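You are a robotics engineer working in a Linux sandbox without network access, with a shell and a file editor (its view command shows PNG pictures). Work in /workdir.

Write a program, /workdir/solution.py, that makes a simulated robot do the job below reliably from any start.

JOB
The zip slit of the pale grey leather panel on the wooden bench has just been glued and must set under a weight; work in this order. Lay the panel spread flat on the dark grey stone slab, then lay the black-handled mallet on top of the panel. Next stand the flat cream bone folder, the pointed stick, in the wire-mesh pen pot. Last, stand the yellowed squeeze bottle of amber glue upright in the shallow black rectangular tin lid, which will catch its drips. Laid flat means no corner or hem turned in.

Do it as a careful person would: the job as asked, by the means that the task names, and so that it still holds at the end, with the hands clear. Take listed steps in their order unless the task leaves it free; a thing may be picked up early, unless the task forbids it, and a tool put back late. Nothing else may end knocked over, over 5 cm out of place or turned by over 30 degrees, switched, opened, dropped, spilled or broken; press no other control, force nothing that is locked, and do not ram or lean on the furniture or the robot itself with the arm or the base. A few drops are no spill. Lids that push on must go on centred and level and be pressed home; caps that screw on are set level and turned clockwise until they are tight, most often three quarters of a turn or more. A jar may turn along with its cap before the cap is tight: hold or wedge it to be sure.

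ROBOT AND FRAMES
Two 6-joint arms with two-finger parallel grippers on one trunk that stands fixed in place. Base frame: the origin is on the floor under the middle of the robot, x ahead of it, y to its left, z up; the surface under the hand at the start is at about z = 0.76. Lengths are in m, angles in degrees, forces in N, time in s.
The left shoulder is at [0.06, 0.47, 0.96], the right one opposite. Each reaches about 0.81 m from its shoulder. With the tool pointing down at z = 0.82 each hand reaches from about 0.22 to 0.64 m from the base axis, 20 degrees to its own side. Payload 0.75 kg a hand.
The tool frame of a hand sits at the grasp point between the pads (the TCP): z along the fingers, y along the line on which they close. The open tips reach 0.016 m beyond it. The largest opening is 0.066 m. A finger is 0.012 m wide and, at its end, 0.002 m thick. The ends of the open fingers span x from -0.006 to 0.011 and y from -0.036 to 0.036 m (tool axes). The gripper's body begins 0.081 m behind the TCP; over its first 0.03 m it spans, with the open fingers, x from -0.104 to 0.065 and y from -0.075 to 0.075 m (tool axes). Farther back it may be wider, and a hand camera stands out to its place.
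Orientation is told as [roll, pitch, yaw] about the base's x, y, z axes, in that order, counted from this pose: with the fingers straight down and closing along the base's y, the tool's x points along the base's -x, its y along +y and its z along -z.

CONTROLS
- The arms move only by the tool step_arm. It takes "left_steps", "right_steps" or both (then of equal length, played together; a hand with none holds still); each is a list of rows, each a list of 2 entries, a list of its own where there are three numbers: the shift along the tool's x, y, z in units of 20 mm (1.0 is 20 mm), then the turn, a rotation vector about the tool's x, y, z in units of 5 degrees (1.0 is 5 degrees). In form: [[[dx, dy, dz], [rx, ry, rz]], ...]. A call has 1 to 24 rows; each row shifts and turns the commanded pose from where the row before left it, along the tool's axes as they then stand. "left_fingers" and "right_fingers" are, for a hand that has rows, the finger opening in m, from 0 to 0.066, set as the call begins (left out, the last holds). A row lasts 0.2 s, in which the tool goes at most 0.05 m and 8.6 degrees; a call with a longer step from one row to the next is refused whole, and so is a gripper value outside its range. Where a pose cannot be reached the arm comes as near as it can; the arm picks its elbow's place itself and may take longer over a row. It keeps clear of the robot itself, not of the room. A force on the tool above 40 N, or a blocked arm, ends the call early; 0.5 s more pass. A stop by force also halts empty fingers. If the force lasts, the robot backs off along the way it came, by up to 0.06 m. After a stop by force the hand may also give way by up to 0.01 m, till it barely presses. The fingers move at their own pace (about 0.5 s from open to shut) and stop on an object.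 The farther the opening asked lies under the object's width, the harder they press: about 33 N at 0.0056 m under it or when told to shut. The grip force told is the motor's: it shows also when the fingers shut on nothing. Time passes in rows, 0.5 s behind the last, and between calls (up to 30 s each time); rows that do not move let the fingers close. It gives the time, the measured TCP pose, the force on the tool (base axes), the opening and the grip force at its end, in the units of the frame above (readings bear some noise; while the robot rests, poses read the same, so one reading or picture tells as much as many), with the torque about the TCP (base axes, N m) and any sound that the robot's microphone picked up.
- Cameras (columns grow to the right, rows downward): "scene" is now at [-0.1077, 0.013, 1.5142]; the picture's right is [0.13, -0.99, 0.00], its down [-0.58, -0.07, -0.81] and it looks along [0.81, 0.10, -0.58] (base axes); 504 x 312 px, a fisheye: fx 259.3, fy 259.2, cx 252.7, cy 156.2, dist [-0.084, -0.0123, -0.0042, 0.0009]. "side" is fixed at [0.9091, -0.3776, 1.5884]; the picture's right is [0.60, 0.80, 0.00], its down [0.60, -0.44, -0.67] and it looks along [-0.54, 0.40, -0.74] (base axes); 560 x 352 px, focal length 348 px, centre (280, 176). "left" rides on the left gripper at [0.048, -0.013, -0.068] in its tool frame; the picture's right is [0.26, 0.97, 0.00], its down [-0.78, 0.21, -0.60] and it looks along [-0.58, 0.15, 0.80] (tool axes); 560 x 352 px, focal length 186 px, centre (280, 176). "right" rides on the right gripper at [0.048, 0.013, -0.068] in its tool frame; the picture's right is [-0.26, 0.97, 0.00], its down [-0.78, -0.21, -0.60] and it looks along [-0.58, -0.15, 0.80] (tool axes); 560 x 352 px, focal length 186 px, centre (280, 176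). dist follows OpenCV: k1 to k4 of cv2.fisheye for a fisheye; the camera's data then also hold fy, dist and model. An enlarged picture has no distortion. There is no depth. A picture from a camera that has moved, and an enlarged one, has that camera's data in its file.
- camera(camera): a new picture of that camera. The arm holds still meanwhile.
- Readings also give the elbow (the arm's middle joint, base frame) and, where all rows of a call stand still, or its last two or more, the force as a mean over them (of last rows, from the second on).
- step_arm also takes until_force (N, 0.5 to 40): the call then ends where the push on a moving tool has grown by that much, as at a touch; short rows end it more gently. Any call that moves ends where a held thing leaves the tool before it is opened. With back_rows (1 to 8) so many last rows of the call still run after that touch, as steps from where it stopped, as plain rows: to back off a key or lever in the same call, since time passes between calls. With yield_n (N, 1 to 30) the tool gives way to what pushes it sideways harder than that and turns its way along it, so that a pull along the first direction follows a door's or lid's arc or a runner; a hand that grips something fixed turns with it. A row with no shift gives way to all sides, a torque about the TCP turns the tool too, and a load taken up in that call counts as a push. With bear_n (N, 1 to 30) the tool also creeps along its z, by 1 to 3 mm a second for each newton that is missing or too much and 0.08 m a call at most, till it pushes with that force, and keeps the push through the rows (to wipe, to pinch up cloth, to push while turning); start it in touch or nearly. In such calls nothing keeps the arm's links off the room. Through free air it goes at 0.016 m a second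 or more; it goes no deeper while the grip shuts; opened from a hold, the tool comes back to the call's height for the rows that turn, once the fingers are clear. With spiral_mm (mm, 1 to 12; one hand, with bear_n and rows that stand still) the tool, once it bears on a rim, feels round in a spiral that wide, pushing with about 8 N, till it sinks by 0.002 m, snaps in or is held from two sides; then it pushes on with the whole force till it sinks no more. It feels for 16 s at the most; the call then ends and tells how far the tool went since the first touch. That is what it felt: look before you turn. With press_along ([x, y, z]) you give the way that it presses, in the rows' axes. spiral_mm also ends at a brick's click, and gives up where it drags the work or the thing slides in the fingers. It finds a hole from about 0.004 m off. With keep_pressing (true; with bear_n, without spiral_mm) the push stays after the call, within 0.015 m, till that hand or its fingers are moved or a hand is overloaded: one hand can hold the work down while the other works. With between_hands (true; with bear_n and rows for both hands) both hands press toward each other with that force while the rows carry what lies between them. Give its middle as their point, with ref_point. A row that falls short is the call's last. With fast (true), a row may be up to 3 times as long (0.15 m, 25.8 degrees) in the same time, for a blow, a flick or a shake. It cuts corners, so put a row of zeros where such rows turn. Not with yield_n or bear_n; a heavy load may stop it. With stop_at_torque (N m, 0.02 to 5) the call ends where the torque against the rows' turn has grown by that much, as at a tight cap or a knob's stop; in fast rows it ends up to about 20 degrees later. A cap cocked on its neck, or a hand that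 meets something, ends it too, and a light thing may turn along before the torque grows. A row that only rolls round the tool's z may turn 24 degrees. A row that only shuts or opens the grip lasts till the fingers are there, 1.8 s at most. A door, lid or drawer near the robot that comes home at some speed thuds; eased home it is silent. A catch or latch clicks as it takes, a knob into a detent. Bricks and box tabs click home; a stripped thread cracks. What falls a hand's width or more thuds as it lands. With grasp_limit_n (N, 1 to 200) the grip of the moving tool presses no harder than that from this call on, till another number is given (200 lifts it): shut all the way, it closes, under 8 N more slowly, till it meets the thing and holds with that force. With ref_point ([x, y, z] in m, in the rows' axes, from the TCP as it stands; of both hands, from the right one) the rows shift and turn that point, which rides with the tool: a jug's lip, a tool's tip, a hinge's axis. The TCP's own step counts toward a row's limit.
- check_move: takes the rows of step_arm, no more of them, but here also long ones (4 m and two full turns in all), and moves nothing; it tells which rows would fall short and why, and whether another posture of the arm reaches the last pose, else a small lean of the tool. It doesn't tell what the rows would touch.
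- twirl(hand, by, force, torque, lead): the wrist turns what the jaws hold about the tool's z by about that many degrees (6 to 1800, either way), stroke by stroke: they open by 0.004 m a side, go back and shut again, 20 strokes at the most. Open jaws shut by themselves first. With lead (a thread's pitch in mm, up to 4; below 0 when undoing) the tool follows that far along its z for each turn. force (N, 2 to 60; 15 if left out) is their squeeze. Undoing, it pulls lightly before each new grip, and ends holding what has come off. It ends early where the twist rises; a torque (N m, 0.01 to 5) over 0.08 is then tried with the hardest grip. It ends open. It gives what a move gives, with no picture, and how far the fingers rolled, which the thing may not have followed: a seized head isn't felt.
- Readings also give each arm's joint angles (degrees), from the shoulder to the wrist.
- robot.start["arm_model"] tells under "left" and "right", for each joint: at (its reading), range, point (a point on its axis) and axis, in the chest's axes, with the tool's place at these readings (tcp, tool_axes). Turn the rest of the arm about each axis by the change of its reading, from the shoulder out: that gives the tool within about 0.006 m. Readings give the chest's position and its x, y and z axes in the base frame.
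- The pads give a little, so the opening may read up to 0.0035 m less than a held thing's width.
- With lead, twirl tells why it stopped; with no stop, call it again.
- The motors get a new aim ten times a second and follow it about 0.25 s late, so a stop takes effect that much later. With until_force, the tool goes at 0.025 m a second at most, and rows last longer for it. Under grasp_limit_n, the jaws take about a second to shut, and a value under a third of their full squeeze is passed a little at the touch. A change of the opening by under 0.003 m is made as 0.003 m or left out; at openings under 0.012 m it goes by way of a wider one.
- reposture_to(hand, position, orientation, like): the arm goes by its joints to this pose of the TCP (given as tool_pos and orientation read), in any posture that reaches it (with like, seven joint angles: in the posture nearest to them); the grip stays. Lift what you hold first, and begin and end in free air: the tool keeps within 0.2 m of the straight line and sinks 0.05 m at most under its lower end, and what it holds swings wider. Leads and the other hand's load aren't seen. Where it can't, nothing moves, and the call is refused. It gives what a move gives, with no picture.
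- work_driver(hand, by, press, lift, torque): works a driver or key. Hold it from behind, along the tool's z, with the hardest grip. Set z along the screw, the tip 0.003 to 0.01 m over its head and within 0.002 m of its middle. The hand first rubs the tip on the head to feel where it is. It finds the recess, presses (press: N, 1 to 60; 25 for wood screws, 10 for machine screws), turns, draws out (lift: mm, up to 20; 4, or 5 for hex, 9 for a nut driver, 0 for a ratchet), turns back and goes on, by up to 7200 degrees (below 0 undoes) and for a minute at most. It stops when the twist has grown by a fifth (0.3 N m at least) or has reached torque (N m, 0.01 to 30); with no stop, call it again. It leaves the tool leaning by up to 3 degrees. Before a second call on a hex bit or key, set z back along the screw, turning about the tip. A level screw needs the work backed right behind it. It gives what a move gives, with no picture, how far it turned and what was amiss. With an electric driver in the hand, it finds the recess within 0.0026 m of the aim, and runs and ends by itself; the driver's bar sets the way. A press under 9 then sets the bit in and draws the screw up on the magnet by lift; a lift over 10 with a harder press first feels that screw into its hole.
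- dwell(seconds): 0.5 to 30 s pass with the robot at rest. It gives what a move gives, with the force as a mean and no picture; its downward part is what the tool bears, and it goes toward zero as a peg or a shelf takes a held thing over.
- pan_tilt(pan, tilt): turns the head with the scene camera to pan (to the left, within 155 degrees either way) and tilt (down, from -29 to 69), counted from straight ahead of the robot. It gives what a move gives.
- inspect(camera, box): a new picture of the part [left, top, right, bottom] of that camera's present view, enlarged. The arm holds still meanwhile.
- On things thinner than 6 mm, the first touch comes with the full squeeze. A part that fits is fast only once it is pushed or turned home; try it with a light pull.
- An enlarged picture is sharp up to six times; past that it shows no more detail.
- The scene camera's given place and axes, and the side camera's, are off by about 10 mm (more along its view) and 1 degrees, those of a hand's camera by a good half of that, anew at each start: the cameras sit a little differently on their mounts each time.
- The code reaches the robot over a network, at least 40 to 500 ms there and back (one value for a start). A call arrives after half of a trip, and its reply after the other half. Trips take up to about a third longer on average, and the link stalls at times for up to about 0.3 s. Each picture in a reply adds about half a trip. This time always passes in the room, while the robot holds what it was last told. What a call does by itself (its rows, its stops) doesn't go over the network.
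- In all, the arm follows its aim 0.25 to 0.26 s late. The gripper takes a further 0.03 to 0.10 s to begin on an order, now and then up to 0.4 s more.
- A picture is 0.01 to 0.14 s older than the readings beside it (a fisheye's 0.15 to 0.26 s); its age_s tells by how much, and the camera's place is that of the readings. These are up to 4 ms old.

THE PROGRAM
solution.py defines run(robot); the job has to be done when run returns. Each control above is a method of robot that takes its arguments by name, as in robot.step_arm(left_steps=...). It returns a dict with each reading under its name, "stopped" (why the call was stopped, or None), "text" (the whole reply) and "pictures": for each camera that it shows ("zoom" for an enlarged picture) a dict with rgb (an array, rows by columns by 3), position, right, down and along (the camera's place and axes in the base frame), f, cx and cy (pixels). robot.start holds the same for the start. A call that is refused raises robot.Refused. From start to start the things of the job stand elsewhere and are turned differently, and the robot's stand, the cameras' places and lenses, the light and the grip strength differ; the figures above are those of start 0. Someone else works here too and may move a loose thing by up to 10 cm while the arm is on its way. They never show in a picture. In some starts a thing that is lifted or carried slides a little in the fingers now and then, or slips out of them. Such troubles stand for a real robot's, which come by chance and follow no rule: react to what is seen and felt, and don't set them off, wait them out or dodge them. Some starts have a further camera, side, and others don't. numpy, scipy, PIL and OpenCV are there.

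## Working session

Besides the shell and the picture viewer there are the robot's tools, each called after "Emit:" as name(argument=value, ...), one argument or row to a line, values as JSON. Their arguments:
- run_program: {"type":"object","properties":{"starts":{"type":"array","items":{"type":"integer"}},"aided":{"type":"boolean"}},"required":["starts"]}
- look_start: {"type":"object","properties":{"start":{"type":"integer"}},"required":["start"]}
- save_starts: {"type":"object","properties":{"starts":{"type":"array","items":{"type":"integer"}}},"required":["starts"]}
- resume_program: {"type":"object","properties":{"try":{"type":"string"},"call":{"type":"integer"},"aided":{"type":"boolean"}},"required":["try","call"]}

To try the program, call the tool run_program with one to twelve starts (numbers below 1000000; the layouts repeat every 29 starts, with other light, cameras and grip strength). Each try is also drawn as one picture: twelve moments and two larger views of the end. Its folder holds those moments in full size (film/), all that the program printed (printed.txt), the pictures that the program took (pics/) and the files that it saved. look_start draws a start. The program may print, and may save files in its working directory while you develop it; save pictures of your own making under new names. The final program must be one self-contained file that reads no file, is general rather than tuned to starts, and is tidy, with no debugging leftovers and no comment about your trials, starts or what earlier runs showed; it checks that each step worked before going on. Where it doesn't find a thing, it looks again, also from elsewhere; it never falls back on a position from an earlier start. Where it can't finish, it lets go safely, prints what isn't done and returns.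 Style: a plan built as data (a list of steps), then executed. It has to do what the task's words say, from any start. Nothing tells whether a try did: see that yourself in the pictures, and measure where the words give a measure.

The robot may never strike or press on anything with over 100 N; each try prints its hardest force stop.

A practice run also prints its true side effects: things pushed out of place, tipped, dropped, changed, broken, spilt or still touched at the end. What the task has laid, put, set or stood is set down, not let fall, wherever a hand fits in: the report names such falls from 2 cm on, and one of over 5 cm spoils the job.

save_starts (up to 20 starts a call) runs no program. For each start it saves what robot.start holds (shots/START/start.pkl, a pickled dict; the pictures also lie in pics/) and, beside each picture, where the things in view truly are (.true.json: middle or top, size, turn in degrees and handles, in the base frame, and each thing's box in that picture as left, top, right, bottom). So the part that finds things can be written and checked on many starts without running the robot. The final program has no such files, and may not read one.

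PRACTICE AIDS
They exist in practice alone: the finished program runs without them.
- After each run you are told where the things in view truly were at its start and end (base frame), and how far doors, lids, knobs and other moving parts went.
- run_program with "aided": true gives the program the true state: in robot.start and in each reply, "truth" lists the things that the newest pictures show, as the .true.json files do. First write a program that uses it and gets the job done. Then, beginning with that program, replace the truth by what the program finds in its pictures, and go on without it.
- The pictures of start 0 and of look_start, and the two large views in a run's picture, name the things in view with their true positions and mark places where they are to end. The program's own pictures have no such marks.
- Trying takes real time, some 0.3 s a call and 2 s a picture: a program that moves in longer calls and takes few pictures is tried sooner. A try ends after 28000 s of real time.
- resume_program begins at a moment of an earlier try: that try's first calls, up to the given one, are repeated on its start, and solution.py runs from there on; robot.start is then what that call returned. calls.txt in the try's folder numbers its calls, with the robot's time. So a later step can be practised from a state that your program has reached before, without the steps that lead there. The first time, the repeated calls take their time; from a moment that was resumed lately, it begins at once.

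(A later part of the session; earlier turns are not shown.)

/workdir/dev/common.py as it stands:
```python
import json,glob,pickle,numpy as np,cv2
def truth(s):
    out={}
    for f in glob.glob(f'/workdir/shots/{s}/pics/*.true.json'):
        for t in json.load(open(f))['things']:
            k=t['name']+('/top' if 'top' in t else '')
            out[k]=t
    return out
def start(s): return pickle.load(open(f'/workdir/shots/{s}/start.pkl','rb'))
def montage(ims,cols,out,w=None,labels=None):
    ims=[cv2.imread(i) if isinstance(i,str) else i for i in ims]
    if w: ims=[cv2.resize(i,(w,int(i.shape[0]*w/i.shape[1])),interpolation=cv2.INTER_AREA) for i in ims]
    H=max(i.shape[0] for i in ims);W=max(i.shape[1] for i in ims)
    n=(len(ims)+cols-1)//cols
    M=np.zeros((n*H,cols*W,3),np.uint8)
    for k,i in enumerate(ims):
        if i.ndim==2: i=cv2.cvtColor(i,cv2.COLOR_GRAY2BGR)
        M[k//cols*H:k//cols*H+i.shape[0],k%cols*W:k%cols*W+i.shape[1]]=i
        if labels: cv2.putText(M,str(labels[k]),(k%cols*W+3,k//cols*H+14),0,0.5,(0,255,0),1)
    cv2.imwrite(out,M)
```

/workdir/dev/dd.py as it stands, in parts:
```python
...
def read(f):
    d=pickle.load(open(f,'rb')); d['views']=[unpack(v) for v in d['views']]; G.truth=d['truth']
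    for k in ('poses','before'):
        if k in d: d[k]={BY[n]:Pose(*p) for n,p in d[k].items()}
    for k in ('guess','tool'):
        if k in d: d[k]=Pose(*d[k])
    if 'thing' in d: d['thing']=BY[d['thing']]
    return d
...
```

Emit:
run_program(
  starts=[2,0,1,3,5,6,7,9,10,11,12,15],
  aided=true,
)

```text
start 2: the program ran to its end; ended at 310 s after 288 calls; force stops 0; side effects: none; picture: runs/021_start2/film.png
truly, at the start (base frame, m): bag panel in work middle [0.33, -0.367, 0.761], its own corners [[0.241, -0.284, 0.761], [0.272, -0.473, 0.762], [0.403, -0.452, 0.761], [0.372, -0.263, 0.761]], 100% lying open; granite slab top [0.399, -0.026, 0.789], turned 106.0 degrees; two-faced mallet middle [0.729, -0.295, 0.772], turned 97.0 degrees; blunt bone folder middle [0.303, 0.179, 0.763], turned 25.0 degrees; pen pot top [0.518, 0.162, 0.764], turned -162.0 degrees; used glue bottle middle [0.618, -0.136, 0.819], turned 174.0 degrees; ink pad lid top [0.465, -0.38, 0.764], turned -90.0 degrees; granite slab middle [0.399, -0.026, 0.775], turned 106.0 degrees; pen pot middle [0.518, 0.162, 0.809], turned -162.0 degrees; lift-off lid of the ink pad middle [0.465, -0.38, 0.765], turned -90.0 degrees; nozzle cap of the used glue bottle middle [0.618, -0.136, 0.898], turned 174.0 degrees; pad of work tickets middle [0.68, 0.135, 0.763], turned -84.0 degrees
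truly, at the end (base frame, m): bag panel in work middle [0.414, -0.03, 0.791], its own corners [[0.314, 0.035, 0.791], [0.378, -0.145, 0.792], [0.502, -0.099, 0.791], [0.433, 0.08, 0.791]], 100% lying open; granite slab top [0.399, -0.026, 0.789], turned 106.0 degrees; two-faced mallet middle [0.407, 0.011, 0.803], turned -179.0 degrees; blunt bone folder middle [0.519, 0.153, 0.827], turned 107.0 degrees; pen pot top [0.518, 0.162, 0.764], turned -162.0 degrees; used glue bottle middle [0.465, -0.39, 0.823], turned -97.0 degrees; ink pad lid top [0.465, -0.387, 0.764], turned -90.0 degrees; nozzle cap of the used glue bottle middle [0.465, -0.39, 0.901], turned -97.0 degrees; lift-off lid of the ink pad middle [0.465, -0.387, 0.765], turned -90.0 degrees
truly, parts that move: drying fan vanes turns from 0 (shut) to 180 (open) degrees: 0 at the start, 0 to 0 on the way, 0 at the end
While trying to bring the panel onto the slab: dropped on purpose.
While trying to stand the glue bottle in the tin lid: dropped on purpose.
The job is done.

start 0: the program ran to its end; ended at 426 s after 233 calls; force stops 0; side effects: none; picture: runs/021_start0/film.png
truly, at the start (base frame, m): bag panel in work middle [0.28, -0.117, 0.761], its own corners [[0.191, -0.034, 0.761], [0.222, -0.223, 0.762], [0.353, -0.202, 0.761], [0.322, -0.013, 0.761]], 100% lying open; granite slab top [0.301, 0.117, 0.789], turned -86.0 degrees; two-faced mallet middle [0.694, 0.076, 0.772], turned 67.0 degrees; blunt bone folder middle [0.251, 0.302, 0.763], turned -138.0 degrees; pen pot top [0.446, 0.379, 0.764], turned 83.0 degrees; used glue bottle middle [0.645, 0.251, 0.819], turned 134.0 degrees; ink pad lid top [0.535, -0.123, 0.764], turned -34.0 degrees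; pen pot middle [0.446, 0.379, 0.809], turned 83.0 degrees; nozzle cap of the used glue bottle middle [0.645, 0.251, 0.898], turned 134.0 degrees; granite slab middle [0.301, 0.117, 0.775], turned -86.0 degrees; pad of work tickets middle [0.63, 0.385, 0.763], turned -84.0 degrees; pencil middle [0.58, 0.56, 0.764], turned -80.0 degrees; rubber stamp middle [0.67, 0.56, 0.799], turned -85.0 degrees; lift-off lid of the ink pad middle [0.535, -0.123, 0.765], turned -34.0 degrees; ink pad middle [0.754, 0.56, 0.767], turned -90.0 degrees
truly, at the end (base frame, m): bag panel in work middle [0.295, 0.111, 0.799], its own corners [[0.228, 0.197, 0.791], [0.266, 0.009, 0.803], [0.318, 0.013, 0.79], [0.251, 0.192, 0.791]], 68% lying open; granite slab top [0.301, 0.117, 0.789], turned -86.0 degrees; two-faced mallet middle [0.694, 0.076, 0.772], turned 67.0 degrees; blunt bone folder middle [0.251, 0.302, 0.763], turned -138.0 degrees; pen pot top [0.446, 0.379, 0.764], turned 83.0 degrees; used glue bottle middle [0.645, 0.251, 0.819], turned 134.0 degrees; ink pad lid top [0.535, -0.123, 0.764], turned -34.0 degrees; lid of the glue pot middle [0.36, -0.65, 0.818], turned -90.0 degrees; glue brush middle [0.335, -0.576, 0.765], turned -87.0 degrees; glue pot middle [0.36, -0.65, 0.791], turned -90.0 degrees; pen pot middle [0.446, 0.379, 0.809], turned 83.0 degrees; nozzle cap of the new glue bottle middle [0.5, -0.65, 0.898], turned -70.0 degrees; steel star stamp middle [0.33, -0.719, 0.767], turned -90.0 degrees; new glue bottle middle [0.5, -0.65, 0.819], turned -70.0 degrees; crepe rubber block middle [0.54, -0.57, 0.769], turned -70.0 degrees; pencil middle [0.58, 0.56, 0.764], turned -80.0 degrees
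While trying to spread the panel flat on the slab: the panel is no longer where it was.
While trying to spread the panel flat on the slab: the panel is no longer where it was.
While trying to spread the panel flat on the slab: the panel is no longer where it was.
While trying to spread the panel flat on the slab: the panel is no longer where it was.
While trying to spread the panel flat on the slab: the panel was not found.
While trying to spread the panel flat on the slab: the panel was not found.
While trying to spread the panel flat on the slab: the panel is no longer where it was.
While trying to spread the panel flat on the slab: the panel is no longer where it was.
Not done: spread the panel flat on the slab; lay the mallet on the panel; stand the bone folder in the pen pot; stand the glue bottle in the tin lid.

start 1: the program ran to its end; ended at 300 s after 295 calls; force stops 0; side effects: none; picture: runs/021_start1/film.png
truly, at the start (base frame, m): bag panel in work middle [0.28, -0.267, 0.761], its own corners [[0.191, -0.184, 0.761], [0.222, -0.373, 0.762], [0.353, -0.352, 0.761], [0.322, -0.163, 0.761]], 100% lying open; granite slab top [0.323, 0.023, 0.789], turned 174.0 degrees; two-faced mallet middle [0.642, -0.055, 0.772], turned 127.0 degrees; blunt bone folder middle [0.29, 0.174, 0.763], turned 178.0 degrees; pen pot top [0.514, 0.248, 0.764], turned -135.0 degrees; used glue bottle middle [0.503, 0.119, 0.819], turned 7.0 degrees; ink pad lid top [0.537, -0.337, 0.764], turned -73.0 degrees; nozzle cap of the used glue bottle middle [0.503, 0.119, 0.898], turned 7.0 degrees; granite slab middle [0.323, 0.023, 0.775], turned 174.0 degrees; pen pot middle [0.514, 0.248, 0.809], turned -135.0 degrees; pad of work tickets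 middle [0.63, 0.235, 0.763], turned -84.0 degrees; lift-off lid of the ink pad middle [0.537, -0.337, 0.765], turned -73.0 degrees; pencil middle [0.58, 0.41, 0.764], turned -80.0 degrees
truly, at the end (base frame, m): bag panel in work middle [0.337, 0.022, 0.791], its own corners [[0.277, 0.126, 0.791], [0.252, -0.064, 0.791], [0.383, -0.08, 0.791], [0.404, 0.111, 0.791]], 100% lying open; granite slab top [0.323, 0.023, 0.789], turned 174.0 degrees; two-faced mallet middle [0.354, 0.056, 0.803], turned 144.0 degrees; blunt bone folder middle [0.537, 0.261, 0.836], turned -149.0 degrees; pen pot top [0.514, 0.248, 0.764], turned -136.0 degrees; used glue bottle middle [0.533, -0.338, 0.823], turned -88.0 degrees; ink pad lid top [0.537, -0.337, 0.764], turned -73.0 degrees; nozzle cap of the used glue bottle middle [0.533, -0.338, 0.901], turned -88.0 degrees; glue brush middle [0.335, -0.726, 0.765], turned -87.0 degrees; lid of the glue pot middle [0.36, -0.8, 0.818], turned -90.0 degrees; glue pot middle [0.36, -0.8, 0.791], turned -90.0 degrees; nozzle cap of the new glue bottle middle [0.5, -0.8, 0.898], turned -70.0 degrees; lift-off lid of the ink pad middle [0.537, -0.337, 0.765], turned -73.0 degrees; pen pot middle [0.514, 0.248, 0.809], turned -136.0 degrees; pencil middle [0.58, 0.41, 0.764], turned -80.0 degrees
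truly, parts that move: drying fan vanes turns from 0 (shut) to 180 (open) degrees: 0 at the start, 0 to 0 on the way, 0 at the end
The job is done.

start 3: the program ran to its end; ended at 297 s after 291 calls; force stops 0; side effects: none; picture: runs/021_start3/film.png
truly, at the start (base frame, m): bag panel in work middle [0.28, -0.217, 0.761], its own corners [[0.191, -0.134, 0.761], [0.222, -0.323, 0.762], [0.353, -0.302, 0.761], [0.322, -0.113, 0.761]], 100% lying open; granite slab top [0.335, 0.023, 0.789], turned 99.0 degrees; two-faced mallet middle [0.598, -0.227, 0.772], turned -8.0 degrees; blunt bone folder middle [0.306, 0.312, 0.763], turned -140.0 degrees; pen pot top [0.448, 0.248, 0.764], turned 139.0 degrees; used glue bottle middle [0.666, 0.118, 0.819], turned -122.0 degrees; ink pad lid top [0.415, -0.23, 0.764], turned -90.0 degrees; lift-off lid of the ink pad middle [0.415, -0.23, 0.765], turned -90.0 degrees; granite slab middle [0.335, 0.023, 0.775], turned 99.0 degrees; pen pot middle [0.448, 0.248, 0.809], turned 139.0 degrees; nozzle cap of the used glue bottle middle [0.666, 0.118, 0.898], turned -122.0 degrees
truly, at the end (base frame, m): bag panel in work middle [0.342, 0.017, 0.791], its own corners [[0.259, 0.104, 0.792], [0.278, -0.087, 0.791], [0.41, -0.072, 0.791], [0.387, 0.118, 0.791]], 100% lying open; granite slab top [0.335, 0.023, 0.789], turned 99.0 degrees; two-faced mallet middle [0.315, -0.027, 0.803], turned -22.0 degrees; blunt bone folder middle [0.473, 0.255, 0.836], turned -164.0 degrees; pen pot top [0.449, 0.248, 0.764], turned 139.0 degrees; used glue bottle middle [0.414, -0.233, 0.823], turned 178.0 degrees; ink pad lid top [0.415, -0.23, 0.764], turned -90.0 degrees; glue brush middle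 [0.335, -0.676, 0.765], turned -87.0 degrees; nozzle cap of the used glue bottle middle [0.414, -0.233, 0.901], turned 178.0 degrees; lid of the glue pot middle [0.36, -0.75, 0.818], turned -90.0 degrees; glue pot middle [0.36, -0.75, 0.791], turned -90.0 degrees; nozzle cap of the new glue bottle middle [0.5, -0.75, 0.898], turned -70.0 degrees; pen pot middle [0.449, 0.248, 0.809], turned 139.0 degrees; lift-off lid of the ink pad middle [0.415, -0.23, 0.765], turned -90.0 degrees; new glue bottle middle [0.5, -0.75, 0.819], turned -70.0 degrees; steel star stamp middle [0.33, -0.819, 0.767], turned -90.0 degrees
While trying to stand the bone folder in the pen pot: the folder is no longer where it was.
The job is done.

start 5: the program ran to its end; ended at 347 s after 288 calls; force stops 0; side effects: none; picture: runs/021_start5/film.png
truly, at the start (base frame, m): bag panel in work middle [0.33, -0.267, 0.761], its own corners [[0.241, -0.184, 0.761], [0.272, -0.373, 0.762], [0.403, -0.352, 0.761], [0.372, -0.163, 0.761]], 100% lying open; granite slab top [0.388, -0.016, 0.789], turned 175.0 degrees; two-faced mallet middle [0.685, -0.191, 0.772], turned 113.0 degrees; blunt bone folder middle [0.324, 0.148, 0.763], turned 23.0 degrees; pen pot top [0.506, 0.166, 0.764], turned 55.0 degrees; used glue bottle middle [0.627, 0.118, 0.819], turned 74.0 degrees; ink pad lid top [0.473, -0.317, 0.764], turned 111.0 degrees; pen pot middle [0.506, 0.166, 0.809], turned 55.0 degrees; granite slab middle [0.388, -0.016, 0.775], turned 175.0 degrees; nozzle cap of the used glue bottle middle [0.627, 0.118, 0.898], turned 74.0 degrees; lift-off lid of the ink pad middle [0.473, -0.317, 0.765], turned 111.0 degrees
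truly, at the end (base frame, m): bag panel in work middle [0.392, -0.026, 0.791], its own corners [[0.322, 0.071, 0.791], [0.316, -0.12, 0.791], [0.448, -0.123, 0.791], [0.45, 0.069, 0.791]], 100% lying open; granite slab top [0.388, -0.016, 0.789], turned 175.0 degrees; two-faced mallet middle [0.386, 0.019, 0.803], turned 178.0 degrees; blunt bone folder middle [0.523, 0.147, 0.836], turned 122.0 degrees; used glue bottle middle [0.474, -0.316, 0.823], turned -10.0 degrees; ink pad lid top [0.473, -0.317, 0.764], turned 111.0 degrees; nozzle cap of the used glue bottle middle [0.474, -0.316, 0.901], turned -10.0 degrees; glue brush middle [0.385, -0.726, 0.765], turned -87.0 degrees; lift-off lid of the ink pad middle [0.473, -0.317, 0.765], turned 111.0 degrees; lid of the glue pot middle [0.41, -0.8, 0.818], turned -90.0 degrees; glue pot middle [0.41, -0.8, 0.791], turned -90.0 degrees
The job is done.

start 6: the program ran to its end; ended at 351 s after 347 calls; force stops 0; side effects: none; picture: runs/021_start6/film.png
truly, at the start (base frame, m): bag panel in work middle [0.28, -0.217, 0.761], its own corners [[0.191, -0.134, 0.761], [0.222, -0.323, 0.762], [0.353, -0.302, 0.761], [0.322, -0.113, 0.761]], 100% lying open; granite slab top [0.35, 0.03, 0.789], turned -90.0 degrees; two-faced mallet middle [0.557, -0.223, 0.772], turned -10.0 degrees; blunt bone folder middle [0.242, 0.221, 0.763], turned -126.0 degrees; pen pot top [0.409, 0.304, 0.764], turned 48.0 degrees; used glue bottle middle [0.611, 0.035, 0.819], turned -136.0 degrees; ink pad lid top [0.404, -0.212, 0.764], turned 94.0 degrees; pen pot middle [0.409, 0.304, 0.809], turned 48.0 degrees; granite slab middle [0.35, 0.03, 0.775], turned -90.0 degrees; nozzle cap of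 the used glue bottle middle [0.611, 0.035, 0.898], turned -136.0 degrees; lift-off lid of the ink pad middle [0.404, -0.212, 0.765], turned 94.0 degrees; pad of work tickets middle [0.63, 0.285, 0.763], turned -84.0 degrees; pencil middle [0.58, 0.46, 0.764], turned -80.0 degrees; rubber stamp middle [0.67, 0.46, 0.799], turned -85.0 degrees
truly, at the end (base frame, m): bag panel in work middle [0.341, 0.029, 0.791], its own corners [[0.263, 0.121, 0.793], [0.272, -0.071, 0.791], [0.404, -0.064, 0.791], [0.393, 0.128, 0.791]], 100% lying open; granite slab top [0.35, 0.03, 0.789], turned -90.0 degrees; two-faced mallet middle [0.318, -0.017, 0.803], turned -20.0 degrees; blunt bone folder middle [0.433, 0.311, 0.836], turned -166.0 degrees; used glue bottle middle [0.408, -0.218, 0.823], turned -177.0 degrees; ink pad lid top [0.404, -0.212, 0.764], turned 94.0 degrees; glue brush middle [0.335, -0.676, 0.765], turned -87.0 degrees; pen pot middle [0.409, 0.304, 0.809], turned 48.0 degrees; lid of the glue pot middle [0.36, -0.75, 0.818], turned -90.0 degrees; nozzle cap of the used glue bottle middle [0.408, -0.218, 0.901], turned -177.0 degrees; glue pot middle [0.36, -0.75, 0.791], turned -90.0 degrees; nozzle cap of the new glue bottle middle [0.5, -0.75, 0.898], turned -70.0 degrees; new glue bottle middle [0.5, -0.75, 0.819], turned -70.0 degrees; pencil middle [0.58, 0.46, 0.764], turned -80.0 degrees; steel star stamp middle [0.33, -0.819, 0.767], turned -90.0 degrees; crepe rubber block middle [0.54, -0.67, 0.769], turned -70.0 degrees
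While trying to lay the mallet on the panel: stopped in row 1 (right hand): the held thing left the tool.
While trying to lay the mallet on the panel: stopped in row 4 (right hand): the held thing left the tool.
While trying to lay the mallet on the panel: the mallet is not in the right hand.
While trying to lay the mallet on the panel: stopped in row 1 (right hand): the held thing left the tool.
The job is done.

start 7: the program ran to its end; ended at 333 s after 314 calls; force stops 0; side effects: none; picture: runs/021_start7/film.png
truly, at the start (base frame, m): bag panel in work middle [0.33, -0.267, 0.761], its own corners [[0.241, -0.184, 0.761], [0.272, -0.373, 0.762], [0.403, -0.352, 0.761], [0.372, -0.163, 0.761]], 100% lying open; granite slab top [0.402, -0.045, 0.789], turned 177.0 degrees; two-faced mallet middle [0.688, -0.061, 0.772], turned 112.0 degrees; blunt bone folder middle [0.29, 0.239, 0.763], turned -113.0 degrees; pen pot top [0.445, 0.148, 0.764], turned 99.0 degrees; used glue bottle middle [0.683, 0.123, 0.819], turned 66.0 degrees; ink pad lid top [0.549, -0.333, 0.764], turned 168.0 degrees; pen pot middle [0.445, 0.148, 0.809], turned 99.0 degrees; granite slab middle [0.402, -0.045, 0.775], turned 177.0 degrees; nozzle cap of the used glue bottle middle [0.683, 0.123, 0.898], turned 66.0 degrees; lift-off lid of the ink pad middle [0.549, -0.333, 0.765], turned 168.0 degrees; pad of work tickets middle [0.68, 0.235, 0.763], turned -84.0 degrees
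truly, at the end (base frame, m): bag panel in work middle [0.412, -0.047, 0.791], its own corners [[0.346, 0.053, 0.79], [0.331, -0.137, 0.792], [0.463, -0.146, 0.791], [0.474, 0.045, 0.791]], 100% lying open; granite slab top [0.402, -0.045, 0.789], turned 177.0 degrees; two-faced mallet middle [0.378, -0.006, 0.803], turned -153.0 degrees; blunt bone folder middle [0.449, 0.14, 0.827], turned 118.0 degrees; used glue bottle middle [0.551, -0.334, 0.823], turned -14.0 degrees; ink pad lid top [0.549, -0.333, 0.764], turned 169.0 degrees; nozzle cap of the used glue bottle middle [0.551, -0.334, 0.901], turned -14.0 degrees; glue brush middle [0.385, -0.726, 0.765], turned -87.0 degrees; lid of the glue pot middle [0.41, -0.8, 0.818], turned -90.0 degrees; glue pot middle [0.41, -0.8, 0.791], turned -90.0 degrees; lift-off lid of the ink pad middle [0.549, -0.333, 0.765], turned 169.0 degrees
The job is done.

start 9: the program ran to its end; ended at 353 s after 238 calls; force stops 0; side effects: none; picture: runs/021_start9/film.png
truly, at the start (base frame, m): bag panel in work middle [0.28, -0.317, 0.761], its own corners [[0.191, -0.234, 0.761], [0.222, -0.423, 0.762], [0.353, -0.402, 0.761], [0.322, -0.213, 0.761]], 100% lying open; granite slab top [0.35, -0.07, 0.789], turned -90.0 degrees; two-faced mallet middle [0.714, -0.247, 0.772], turned 71.0 degrees; blunt bone folder middle [0.307, 0.21, 0.763], turned -104.0 degrees; pen pot top [0.532, 0.144, 0.764], turned 74.0 degrees; used glue bottle middle [0.586, -0.086, 0.819], turned 38.0 degrees; ink pad lid top [0.399, -0.316, 0.764], turned 88.0 degrees; pen pot middle [0.532, 0.144, 0.809], turned 74.0 degrees; granite slab middle [0.35, -0.07, 0.775], turned -90.0 degrees; lift-off lid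 of the ink pad middle [0.399, -0.316, 0.765], turned 88.0 degrees; nozzle cap of the used glue bottle middle [0.586, -0.086, 0.898], turned 38.0 degrees; pad of work tickets middle [0.63, 0.185, 0.763], turned -84.0 degrees; pencil middle [0.58, 0.36, 0.764], turned -80.0 degrees
truly, at the end (base frame, m): bag panel in work middle [0.352, -0.078, 0.791], its own corners [[0.279, 0.018, 0.791], [0.278, -0.174, 0.791], [0.41, -0.174, 0.791], [0.409, 0.018, 0.791]], 100% lying open; granite slab top [0.35, -0.07, 0.789], turned -90.0 degrees; two-faced mallet middle [0.321, -0.113, 0.803], turned -30.0 degrees; blunt bone folder middle [0.555, 0.137, 0.836], turned 162.0 degrees; used glue bottle middle [0.402, -0.315, 0.823], turned -28.0 degrees; ink pad lid top [0.399, -0.316, 0.764], turned 88.0 degrees; nozzle cap of the used glue bottle middle [0.402, -0.315, 0.901], turned -28.0 degrees; lift-off lid of the ink pad middle [0.399, -0.316, 0.765], turned 88.0 degrees; glue brush middle [0.335, -0.776, 0.765], turned -87.0 degrees; lid of the glue pot middle [0.36, -0.85, 0.818], turned -90.0 degrees
truly, parts that move: drying fan vanes turns from 0 (shut) to 180 (open) degrees: 0 at the start, 0 to 0 on the way, 0 at the end
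The job is done.

start 10: the program ran to its end; ended at 387 s after 310 calls; force stops 0; side effects: none; picture: runs/021_start10/film.png
truly, at the start (base frame, m): bag panel in work middle [0.28, -0.217, 0.761], its own corners [[0.191, -0.134, 0.761], [0.222, -0.323, 0.762], [0.353, -0.302, 0.761], [0.322, -0.113, 0.761]], 100% lying open; granite slab top [0.334, 0.027, 0.789], turned -115.0 degrees; two-faced mallet middle [0.565, -0.253, 0.772], turned 3.0 degrees; blunt bone folder middle [0.319, 0.208, 0.763], turned -15.0 degrees; pen pot top [0.404, 0.318, 0.764], turned 171.0 degrees; used glue bottle middle [0.658, 0.085, 0.819], turned 169.0 degrees; ink pad lid top [0.402, -0.299, 0.764], turned 84.0 degrees; granite slab middle [0.334, 0.027, 0.775], turned -115.0 degrees; pen pot middle [0.404, 0.318, 0.809], turned 171.0 degrees; lift-off lid of the ink pad middle [0.402, -0.299, 0.765], turned 84.0 degrees; nozzle cap of the used glue bottle middle [0.658, 0.085, 0.898], turned 169.0 degrees
truly, at the end (base frame, m): bag panel in work middle [0.34, 0.018, 0.791], its own corners [[0.314, 0.136, 0.793], [0.233, -0.038, 0.791], [0.353, -0.093, 0.791], [0.432, 0.082, 0.792]], 100% lying open; granite slab top [0.334, 0.027, 0.789], turned -115.0 degrees; two-faced mallet middle [0.315, -0.02, 0.803], turned -23.0 degrees; blunt bone folder middle [0.406, 0.309, 0.827], turned 93.0 degrees; pen pot top [0.404, 0.318, 0.764], turned 171.0 degrees; used glue bottle middle [0.402, -0.3, 0.823], turned 162.0 degrees; ink pad lid top [0.402, -0.299, 0.764], turned 84.0 degrees; nozzle cap of the used glue bottle middle [0.402, -0.3, 0.901], turned 162.0 degrees; glue brush middle [0.335, -0.676, 0.765], turned -87.0 degrees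; pen pot middle [0.404, 0.318, 0.809], turned 171.0 degrees; lid of the glue pot middle [0.36, -0.75, 0.818], turned -90.0 degrees; glue pot middle [0.36, -0.75, 0.791], turned -90.0 degrees; lift-off lid of the ink pad middle [0.402, -0.299, 0.765], turned 84.0 degrees; new glue bottle middle [0.5, -0.75, 0.819], turned -70.0 degrees; steel star stamp middle [0.33, -0.819, 0.767], turned -90.0 degrees; crepe rubber block middle [0.54, -0.67, 0.769], turned -70.0 degrees
The job is done.

start 11: the program ran to its end; ended at 219 s after 210 calls; force stops 0; side effects: none; picture: runs/021_start11/film.png
truly, at the start (base frame, m): bag panel in work middle [0.33, -0.267, 0.761], its own corners [[0.241, -0.184, 0.761], [0.272, -0.373, 0.762], [0.403, -0.352, 0.761], [0.372, -0.163, 0.761]], 100% lying open; granite slab top [0.36, -0.015, 0.789], turned -83.0 degrees; two-faced mallet middle [0.686, -0.239, 0.772], turned 35.0 degrees; blunt bone folder middle [0.316, 0.165, 0.763], turned 8.0 degrees; pen pot top [0.5, 0.283, 0.764], turned 132.0 degrees; used glue bottle middle [0.579, 0.033, 0.819], turned -105.0 degrees; ink pad lid top [0.5, -0.32, 0.764], turned 5.0 degrees; granite slab middle [0.36, -0.015, 0.775], turned -83.0 degrees; nozzle cap of the used glue bottle middle [0.579, 0.033, 0.898], turned -105.0 degrees; pen pot middle [0.5, 0.283, 0.809], turned 132.0 degrees; lift-off lid of the ink pad middle [0.5, -0.32, 0.765], turned 5.0 degrees
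truly, at the end (base frame, m): bag panel in work middle [0.37, -0.023, 0.791], its own corners [[0.282, 0.059, 0.793], [0.313, -0.13, 0.79], [0.444, -0.107, 0.791], [0.41, 0.082, 0.791]], 100% lying open; granite slab top [0.36, -0.015, 0.789], turned -83.0 degrees; two-faced mallet middle [0.348, -0.071, 0.803], turned -18.0 degrees; blunt bone folder middle [0.504, 0.275, 0.827], turned 112.0 degrees; pen pot top [0.5, 0.283, 0.764], turned 132.0 degrees; used glue bottle middle [0.502, -0.318, 0.823], turned 160.0 degrees; ink pad lid top [0.5, -0.32, 0.764], turned 5.0 degrees; nozzle cap of the used glue bottle middle [0.502, -0.318, 0.901], turned 160.0 degrees; glue brush middle [0.385, -0.726, 0.765], turned -87.0 degrees; lid of the glue pot middle [0.41, -0.8, 0.818], turned -90.0 degrees; pen pot middle [0.5, 0.283, 0.809], turned 132.0 degrees; lift-off lid of the ink pad middle [0.5, -0.32, 0.765], turned 5.0 degrees; glue pot middle [0.41, -0.8, 0.791], turned -90.0 degrees
The job is done.

start 12: the program ran to its end; ended at 299 s after 293 calls; force stops 0; side effects: none; picture: runs/021_start12/film.png
truly, at the start (base frame, m): bag panel in work middle [0.33, -0.317, 0.761], its own corners [[0.241, -0.234, 0.761], [0.272, -0.423, 0.762], [0.403, -0.402, 0.761], [0.372, -0.213, 0.761]], 100% lying open; granite slab top [0.359, -0.082, 0.789], turned 90.0 degrees; two-faced mallet middle [0.686, -0.127, 0.772], turned 90.0 degrees; blunt bone folder middle [0.354, 0.112, 0.763], turned 70.0 degrees; pen pot top [0.496, 0.22, 0.764], turned 100.0 degrees; used glue bottle middle [0.645, 0.071, 0.819], turned -45.0 degrees; ink pad lid top [0.468, -0.312, 0.764], turned 85.0 degrees; granite slab middle [0.359, -0.082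, 0.775], turned 90.0 degrees; pen pot middle [0.496, 0.22, 0.809], turned 100.0 degrees; nozzle cap of the used glue bottle middle [0.645, 0.071, 0.898], turned -45.0 degrees; lift-off lid of the ink pad middle [0.468, -0.312, 0.765], turned 85.0 degrees; pad of work tickets middle [0.68, 0.185, 0.763], turned -84.0 degrees
truly, at the end (base frame, m): bag panel in work middle [0.366, -0.088, 0.791], its own corners [[0.289, 0.005, 0.791], [0.297, -0.187, 0.792], [0.429, -0.18, 0.791], [0.418, 0.011, 0.791]], 100% lying open; granite slab top [0.359, -0.082, 0.789], turned 90.0 degrees; two-faced mallet middle [0.334, -0.049, 0.803], turned -147.0 degrees; blunt bone folder middle [0.489, 0.198, 0.836], turned 75.0 degrees; pen pot top [0.496, 0.22, 0.764], turned 100.0 degrees; used glue bottle middle [0.469, -0.313, 0.823], turned -150.0 degrees; ink pad lid top [0.468, -0.312, 0.764], turned 85.0 degrees; nozzle cap of the used glue bottle middle [0.469, -0.313, 0.901], turned -150.0 degrees; lift-off lid of the ink pad middle [0.468, -0.312, 0.765], turned 85.0 degrees; glue brush middle [0.385, -0.776, 0.765], turned -87.0 degrees
truly, parts that move: drying fan vanes turns from 0 (shut) to 180 (open) degrees: 0 at the start, 0 to 0 on the way, 0 at the end
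Not done: stand the bone folder in the pen pot.

start 15: the program ran to its end; ended at 369 s after 261 calls; force stops 0; side effects: none; picture: runs/021_start15/film.png
truly, at the start (base frame, m): bag panel in work middle [0.28, -0.317, 0.761], its own corners [[0.191, -0.234, 0.761], [0.222, -0.423, 0.762], [0.353, -0.402, 0.761], [0.322, -0.213, 0.761]], 100% lying open; granite slab top [0.351, -0.024, 0.789], turned -110.0 degrees; two-faced mallet middle [0.62, -0.372, 0.772], turned 46.0 degrees; blunt bone folder middle [0.265, 0.244, 0.763], turned 145.0 degrees; pen pot top [0.416, 0.177, 0.764], turned -175.0 degrees; used glue bottle middle [0.558, 0.008, 0.819], turned 152.0 degrees; ink pad lid top [0.421, -0.369, 0.764], turned 102.0 degrees; granite slab middle [0.351, -0.024, 0.775], turned -110.0 degrees; pen pot middle [0.416, 0.177, 0.809], turned -175.0 degrees; nozzle cap of the used glue bottle middle [0.558, 0.008, 0.898], turned 152.0 degrees; lift-off lid of the ink pad middle [0.421, -0.369, 0.765], turned 102.0 degrees; pad of work tickets middle [0.63, 0.185, 0.763], turned -84.0 degrees; pencil middle [0.58, 0.36, 0.764], turned -80.0 degrees
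truly, at the end (base frame, m): bag panel in work middle [0.359, -0.026, 0.791], its own corners [[0.321, 0.088, 0.798], [0.257, -0.092, 0.791], [0.382, -0.135, 0.791], [0.444, 0.046, 0.792]], 100% lying open; granite slab top [0.351, -0.024, 0.789], turned -110.0 degrees; two-faced mallet middle [0.327, -0.062, 0.803], turned -28.0 degrees; blunt bone folder middle [0.44, 0.185, 0.836], turned -164.0 degrees; pen pot top [0.416, 0.177, 0.764], turned -175.0 degrees; used glue bottle middle [0.421, -0.37, 0.823], turned 75.0 degrees; ink pad lid top [0.421, -0.369, 0.764], turned 102.0 degrees; nozzle cap of the used glue bottle middle [0.421, -0.37, 0.901], turned 75.0 degrees; lift-off lid of the ink pad middle [0.421, -0.369, 0.765], turned 102.0 degrees; glue brush middle [0.335, -0.776, 0.765], turned -87.0 degrees; lid of the glue pot middle [0.36, -0.85, 0.818], turned -90.0 degrees; pen pot middle [0.416, 0.177, 0.809], turned -175.0 degrees
truly, parts that move: drying fan vanes turns from 0 (shut) to 180 (open) degrees: 0 at the start, 0 to 0 on the way, 0 at the end
The job is done.
```

```bash
cd /workdir && cp runs/021*/*.npy dev/cal/; head -70 runs/021_start0/log.txt | cut -c1-190; cat dev/dd.py
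```

```text
10 cal [  6.9  -7.4 -15.5   0.7   0.2   0.2] [-0.4 -0.   0.   1.1 -0.  -0.5] [ 0.8  0.3 -0.2 -2.5 -0.1  1.1]
10   fit#2 panel 1  0.82 [ 271. -120.  760.] 99 err [-3.2 -1.9  0. ] 0.3 top 0.763 open 1.0 cz [761 762 761 761]
10   fit#4 tin lid 1  0.83 [ 536. -124.  760.] 146 err [ 1.  -1.1 -0.2] 0.3 tilt 0/0
10 survey d1 missing [] cpu 11
10 STEP bring the panel onto the slab
27    mv 13 l [245.3  40.5 948.7] F[-4. 11. -1.] w40.0 off [-0.2  1.6 -6.7] 1.5 e77
27   fit#8 panel 2  0.86 [ 271. -119.  760.] 99 err [-3.3 -1.2  0. ] 0.2 top 0.763 open 1.0 cz [761 762 761 761]
29    mv 2 l [242.9 -37.6 940.1] F[-8. 20. -4.] w40.0 off [-2.2  0.4  0.1] 0.3 e51
29   fit#9 panel 2  0.82 [ 271. -119.  760.] 99 err [-3.5 -1.   0. ] 0.2 top 0.763 open 1.0 cz [761 762 761 761]
31    mv 3 l [247.1 -39.  826.2] F[ 0. -4.  5.] w40.0 off [ 2.  -1.1 -1.3] 0.5 e62
31   fit#10 panel 2  0.69 [ 271. -119.  760.] 99 err [-2.7 -1.2  0. ] 0.1 top 0.763 open 1.0 cz [761 762 761 761]
32    mv 2 l [246.6 -38.1 809.3] F[ 2. -5.  5.] w40.0 off [ 0.7 -0.9 -0.2] 0.2 e63
32   fit#11 panel 2  0.68 [ 271. -120.  760.] 99 err [-2.7 -1.7  0. ] 0.3 top 0.763 open 1.0 cz [761 762 761 761]
34    mv 2 l [246.7 -36.8 789.6] F[ 1. -4.  4.] w40.0 off [1.  1.  0.1] 0.5 e64
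35    mv 2 l [245.2 -37.3 782.1] F[ 0. -2.  4.] w40.0 off [-0.5  0.5 -0.4] 0.2 e64
36    mv 2 l [245.2 -37.5 780. ] F[1. 0. 8.] w40.0 off [-0.5  0.3  1.5] 0.1 e64
36   fit#12 slab 2 held 0.75 [301. 117. 760.] 4 err [-0.4 -0.3  0.3] -0.2 tilt 0/0
47   fingers l [246.8 -44.2 780.1] F[ 1. -3. 22.] w40.0 -> l [245.7 -45.8 780.1] F[-1.  4. 19.] w2.0
49    mv 7 l [245.  -34.9 842.7] F[ 0.  1. -7.] w2.0 off [ -0.7   2.9 -17.3] 2.0 e60
53    mv 11 l [286.9  82.2 857.5] F[  8. -15.  -4.] w2.0 off [-4.1  1.2 -0. ] 0.9 e92
55    mv 8 l [285.6 170.6 845.9] F[  8. -11.  -4.] w2.0 off [ 0.6 -0.2  3.4] 0.4 e112
57    mv 5 l [283.5 200.  828.1] F[  8. -12.  -5.] w2.0 off [ 0.5 -0.7  0.6] 0.5 e119
58    mv 3 l [284.8 199.7 814. ] F[ 1. -3.  6.] w2.0 off [ 1.7 -0.9  2.5] 0.4 e119
61   fingers l [284.8 199.7 814. ] F[ 1. -3.  6.] w2.0 -> l [283.9 199.4 813.9] F[ 1. -2. -0.] w40.0
62    mv 2 l [283.4 202.3 829.5] F[-1.  2. -9.] w40.0 off [ 0.4  1.6 -3. ] 0.6 e118
64   fingers l [283.4 202.3 829.5] F[-1.  2. -9.] w40.0 -> l [282.8 202.2 831.2] F[-1.  1. -9.] w4.0
65    mv 2 l [283.4 200.  820.5] F[ 2. -2.  5.] w4.0 off [ 0.4 -0.7  1. ] 0.4 e119
67    mv 5 l [281.7 201.1 809.5] F[-2.  2.  9.] w4.0 off [-1.4  0.4  1. ] 0.3 e120
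69    mv 4 l [282.9 202.5 850.3] F[-2.  1. -9.] w4.0 off [-0.1  1.8 -7.2] 0.5 e118
73    mv 17 l [ 247.2  498.8 1047.8] F[ 2. -1. -8.] w4.0 off [-2.8 -1.2 -2.2] 2.0 e121
73   fit#13 slab 1  0.72 [301. 117. 760.] 4 err [-0.4 -0.2  0.3] -0.2 tilt 0/0
73   fit#14 panel 1  0.00 [ 282. -109.  760.] 106 err [  -6.8 -218.1  -38. ] 17.1 top 0.822 open 0.68 cz [791 803 790 791]
73   fit#16 tin lid 1  0.82 [ 536. -124.  760.] 146 err [ 1.  -1.2 -0.2] 0.3 tilt 0/0
73   fit#20 panel 1  0.46 [265. 107. 790.] -74 err [-36.1  -6.   -8. ] -163.7 top 0.822 open 0.68 cz [791 803 790 791]
73 survey d7 missing [] cpu 3
73 STEP -> True
73 STEP spread the panel flat on the slab
82    mv 15 l [270.3 203.  959.7] F[-8. 10. -2.] w40.0 off [ 0.5  6.7 -4.3] 1.4 e109
82   fit#21 panel 2  0.41 [264. 106. 790.] -76 err [-37.2  -6.8  -8. ] -165.0 top 0.822 open 0.68 cz [791 803 790 791]
87    mv 16 l [ 248.9  493.7 1046.2] F[-5. -2. -7.] w40.0 off [-1.1 -6.3 -3.8] 1.0 e121
87   fit#22 slab 1  0.83 [301. 117. 760.] 4 err [-0.4 -0.   0.3] -0.2 tilt 0/0
87   fit#24 tin lid 1  0.82 [ 536. -124.  760.] 146 err [ 1.  -1.1 -0.2] 0.3 tilt 0/0
87   fit#28 panel 1  0.45 [265. 107. 790.] -75 err [-36.2  -6.   -8. ] -163.8 top 0.822 open 0.68 cz [791 803 790 791]
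87   fit#29 panel 1  0.46 [265. 107. 790.] -75 err [-36.2  -6.   -8. ] -163.8 top 0.822 open 0.68 cz [791 803 790 791]
87 survey d9 missing [] cpu 4
95    mv 8 l [268.9 230.3 971.2] F[-6.  9. -2.] w40.0 off [ 0.9  5.3 -0.6] 0.6 e113
95   fit#30 panel 2  0.51 [263. 107. 790.] -75 err [-37.3  -5.5  -8. ] -164.5 top 0.822 open 0.68 cz [791 803 790 791]
97    mv 3 l [277.6 110.6 942.6] F[-6. 11. -4.] w40.0 off [1.4 0.7 2.6] 0.7 e92
97   fit#31 panel 2  0.45 [264. 106. 790.] -74 err [-36.3  -6.2  -8. ] -163.5 top 0.822 open 0.68 cz [791 803 790 791]
101    mv 13 l [ 247.5  495.1 1047.8] F[ 2. -2. -8.] w40.0 off [-2.5 -4.9 -2.2] 0.8 e122
101   fit#32 slab 1  0.82 [301. 117. 760.] 4 err [-0.4 -0.   0.3] -0.2 tilt 0/0
101   fit#34 tin lid 1  0.83 [ 536. -124.  760.] 146 err [ 1.  -1.1 -0.2] 0.3 tilt 0/0
101   fit#38 panel 1  0.46 [265. 107. 790.] -75 err [-36.2  -6.   -8. ] -163.8 top 0.822 open 0.68 cz [791 803 790 791]
101 survey d12 missing [] cpu 1
107    mv 9 l [267.8 219.3 968.1] F[-7.  8. -2.] w40.0 off [-0.6  4.4 -1.3] 1.3 e111
107   fit#39 panel 2  0.44 [264. 106. 790.] -75 err [-36.6  -7.   -8. ] -164.2 top 0.822 open 0.68 cz [791 803 790 791]
110    mv 10 l [ 250.4  492.9 1045.5] F[ 0. -1. -8.] w40.0 off [ 0.4 -7.1 -4.5] 1.1 e122
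110   fit#40 slab 1  0.83 [301. 117. 760.] 4 err [-0.4 -0.1  0.3] -0.2 tilt 0/0
110   fit#42 tin lid 1  0.81 [ 536. -124.  760.] 146 err [ 1.  -1.1 -0.2] 0.3 tilt 0/0
110   fit#46 panel 1  0.45 [265. 107. 790.] -75 err [-36.1  -5.9  -8. ] -163.7 top 0.822 open 0.68 cz [791 803 790 791]
110 survey d14 missing [] cpu 1
116    mv 8 l [269.2 228.8 969.1] F[-6.  8. -2.] w40.0 off [ 0.7  4.  -2.5] 1.2 e113
116   fit#47 panel 2  0.49 [264. 107. 790.] -75 err [-36.8  -5.3  -8. ] -163.8 top 0.822 open 0.68 cz [791 803 790 791]
117    mv 3 l [277.8 109.8 939.4] F[-7. 11. -3.] w40.0 off [ 1.6 -0.1 -0.6] 0.5 e92
117   fit#48 panel 2  0.41 [264. 106. 790.] -74 err [-36.7  -6.4  -8. ] -163.7 top 0.822 open 0.68 cz [791 803 790 791]
121    mv 13 l [ 243.6  496.8 1046.7] F[ 2. -1. -8.] w40.0 off [-6.4 -3.2 -3.3] 0.8 e122
121   fit#49 slab 1  0.83 [301. 117. 760.] 4 err [-0.4 -0.1  0.3] -0.2 tilt 0/0
121   fit#51 tin lid 1  0.82 [ 536. -124.  760.] 146 err [ 1.  -1.1 -0.2] 0.2 tilt 0/0
121   fit#55 panel 1  0.45 [265. 107. 790.] -75 err [-36.2  -6.   -8. ] -163.8 top 0.822 open 0.68 cz [791 803 790 791]
121   fit#56 panel 1  0.44 [265. 107. 790.] -75 err [-36.2  -6.   -8. ] -163.8 top 0.822 open 0.68 cz [791 803 790 791]
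import sys,time,os; sys.path.insert(0,'/workdir/dev')
from common import *
for f in sorted(glob.glob('/workdir/src/*.py')): exec(compile(open(f).read(),f,'exec'))
_h=open('/workdir/dev/hooks.py').read(); exec(_h[:_h.index('_fit=fit')])
BY={t.name:t for t in THINGS}
def unpack(d):
    v=View(cv2.imdecode(d['rgb'],1),Pose(*d['pose']),d['K'][0,0],d['K'][:2,2]); v.arm_balls=d['balls']; return v
def read(f):
    d=pickle.load(open(f,'rb')); d['views']=[unpack(v) for v in d['views']]; G.truth=d['truth']
    for k in ('poses','before'):
        if k in d: d[k]={BY[n]:Pose(*p) for n,p in d[k].items()}
    for k in ('guess','tool'):
        if k in d: d[k]=Pose(*d[k])
    if 'thing' in d: d['thing']=BY[d['thing']]
    return d
def detail(v,t,P,size=400,others={},dots=True,zoom=1.15):
    pts,n,c=t.outline(P,v.pose.p,0.003); sh=v.shows(pts)
    for o,pl in others.items():
        if o is not t: sh&=~o.hides(pl,pts,v.pose.p)
    off,cl=nearest_edges(v,pts,n,c,0.0025)
    u=v.project(pts); H,W=v.rgb.shape[:2]; uc=np.clip(u,0,[W,H]); m=(uc.min(0)+uc.max(0))/2; k=size/((uc.max(0)-uc.min(0)).max()*zoom+10)
    A=np.array([[k,0,size/2-k*m[0]],[0,k,size/2-k*m[1]]])
    im=cv2.warpAffine((255*(np.clip(v.rgb,0,255)/255)**0.8)[:,:,::-1].astype(np.uint8),A,(size,size),flags=cv2.INTER_CUBIC)
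    if dots:
      for q,w,s in zip(u,cl,sh): cv2.circle(im,tuple(int(round(x*16)) for x in np.clip(A@[*q,1],-999,9999)),14,((0,255,0) if w>.4 else (0,0,255)) if s else (255,0,0),-1,cv2.LINE_AA,4)
    return im
```

View /workdir/runs/021_start0/film.png

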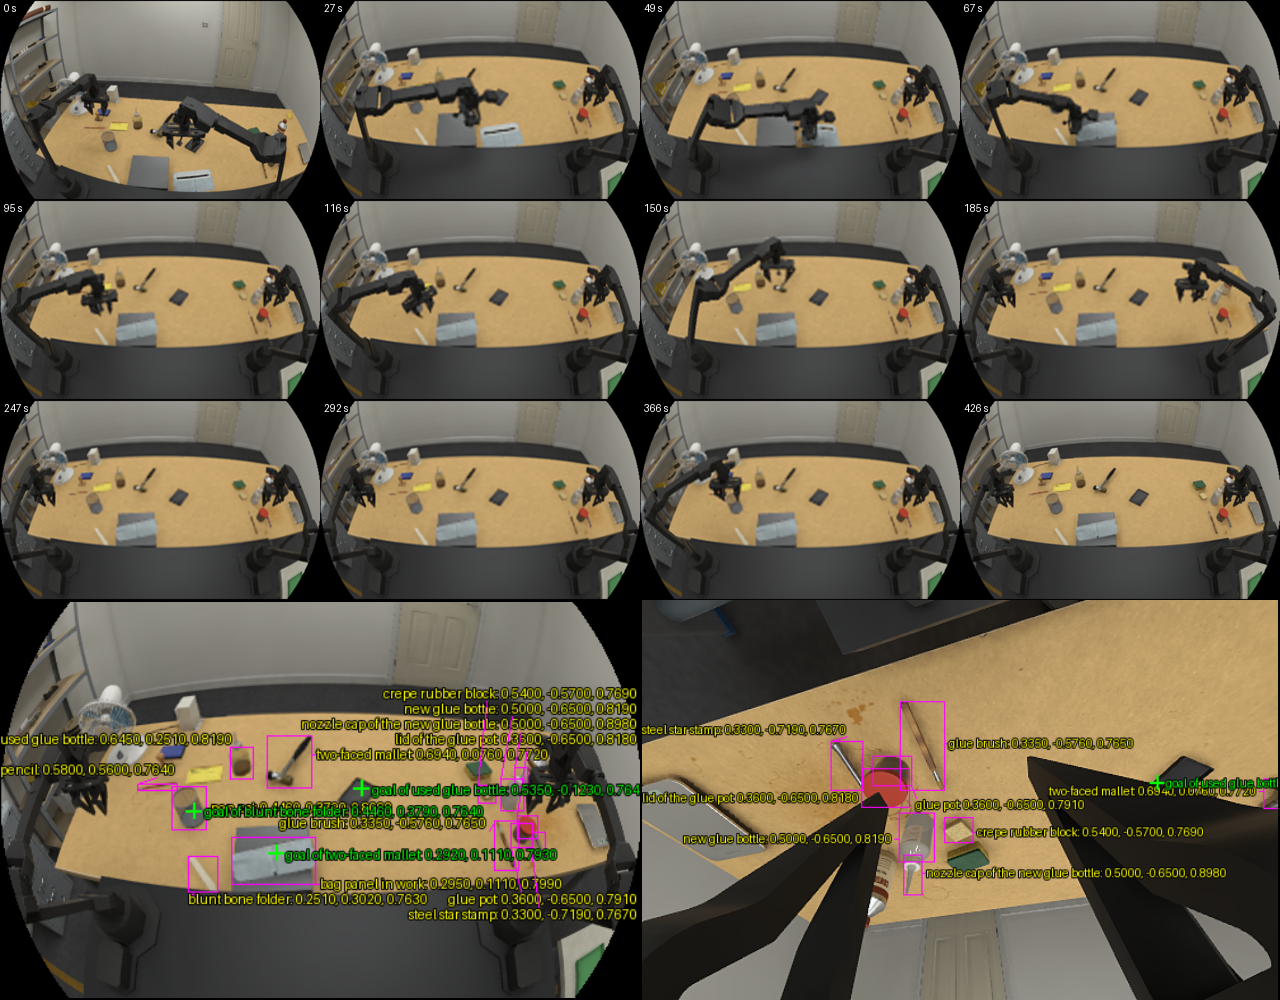

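```bash
cd /workdir && ls runs/021_start0 runs/021_start0/film | head -70; ls runs/021_start0/pics | head -50; sed -n 20,60p runs/021_start0/calls.txt | cut -c1-150; cat dev/common.py | head -60
```

```text
runs/021_start0:
calls.txt
d001_survey.pkl
d002_panel.pkl
d003_panel.pkl
d004_panel.pkl
d005_panel.pkl
d006_slab.pkl
d007_survey.pkl
d008_panel.pkl
d009_survey.pkl
d010_panel.pkl
d011_panel.pkl
d012_survey.pkl
d013_panel.pkl
d014_survey.pkl
d015_panel.pkl
d016_panel.pkl
d017_survey.pkl
d018_survey.pkl
d019_survey.pkl
d020_panel.pkl
d021_survey.pkl
d022_panel.pkl
d023_panel.pkl
d024_survey.pkl
film
film.png
log.txt
pics
printed.txt
solution.py

runs/021_start0/film:
00_0s.png
01_27s.png
02_49s.png
03_67s.png
04_95s.png
05_116s.png
06_150s.png
07_185s.png
08_247s.png
09_292s.png
10_366s.png
11_426s.png
000_left.json
000_left.png
000_right.json
000_right.png
000_scene.json
000_scene.png
000_side.json
000_side.png
003_scene.json
003_scene.png
007_zoom.json
007_zoom.png
008_zoom.json
008_zoom.png
009_zoom.json
009_zoom.png
010_zoom.json
010_zoom.png
011_zoom.json
011_zoom.png
012_zoom.json
012_zoom.png
013_zoom.json
013_zoom.png
014_zoom.json
014_zoom.png
017_zoom.json
017_zoom.png
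018_left.json
018_left.png
020_zoom.json
020_zoom.png
021_left.json
021_left.png
023_zoom.json
023_zoom.png
024_left.json
024_left.png
027_zoom.json
027_zoom.png
028_left.json
028_left.png
032_zoom.json
032_zoom.png
033_left.json
033_left.png
063_zoom.json
063_zoom.png
064_zoom.json
064_zoom.png
20 30.6 s step_arm
21 30.8 s inspect
22 31.0 s camera
23 32.4 s step_arm
24 32.5 s inspect
25 32.7 s camera
26 34.0 s step_arm
27 35.1 s step_arm
28 36.2 s step_arm
29 36.4 s inspect
30 36.6 s camera
31 37.8 s step_arm
32 38.6 s step_arm
33 39.6 s step_arm
34 40.5 s step_arm
35 41.4 s step_arm
36 42.2 s step_arm
37 43.1 s step_arm
38 44.0 s step_arm
39 46.8 s step_arm
40 48.9 s step_arm
41 52.8 s step_arm
42 55.1 s step_arm
43 56.8 s step_arm
44 58.1 s step_arm
45 60.8 s step_arm
46 61.9 s step_arm
47 63.9 s step_arm
48 65.0 s step_arm
49 66.7 s step_arm
50 67.5 s step_arm
51 69.0 s step_arm
52 73.2 s step_arm
53 73.3 s inspect
54 73.6 s inspect
55 73.8 s inspect
56 74.1 s inspect
57 74.3 s inspect
58 74.6 s inspect
59 74.8 s inspect
60 75.1 s inspect
import json,glob,pickle,numpy as np,cv2
def truth(s):
    out={}
    for f in glob.glob(f'/workdir/shots/{s}/pics/*.true.json'):
        for t in json.load(open(f))['things']:
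            k=t['name']+('/top' if 'top' in t else '')
            out[k]=t
    return out
def start(s): return pickle.load(open(f'/workdir/shots/{s}/start.pkl','rb'))
def montage(ims,cols,out,w=None,labels=None):
    ims=[cv2.imread(i) if isinstance(i,str) else i for i in ims]
    if w: ims=[cv2.resize(i,(w,int(i.shape[0]*w/i.shape[1])),interpolation=cv2.INTER_AREA) for i in ims]
    H=max(i.shape[0] for i in ims);W=max(i.shape[1] for i in ims)
    n=(len(ims)+cols-1)//cols
    M=np.zeros((n*H,cols*W,3),np.uint8)
    for k,i in enumerate(ims):
        if i.ndim==2: i=cv2.cvtColor(i,cv2.COLOR_GRAY2BGR)
        M[k//cols*H:k//cols*H+i.shape[0],k%cols*W:k%cols*W+i.shape[1]]=i
        if labels: cv2.putText(M,str(labels[k]),(k%cols*W+3,k//cols*H+14),0,0.5,(0,255,0),1)
    cv2.imwrite(out,M)
```

```bash
cd /workdir && python - <<'E'
exec(open('dev/dd.py').read())
ims=[]
for n in ('d004_panel','d011_panel'):
    d=read('runs/021_start0/%s.pkl'%n)
    for v in d['views']: ims.append(np.uint8(v.rgb)[:,:,::-1])
montage(ims,2,'dev/v.png',w=560)
E
```

```text
(no output)
```

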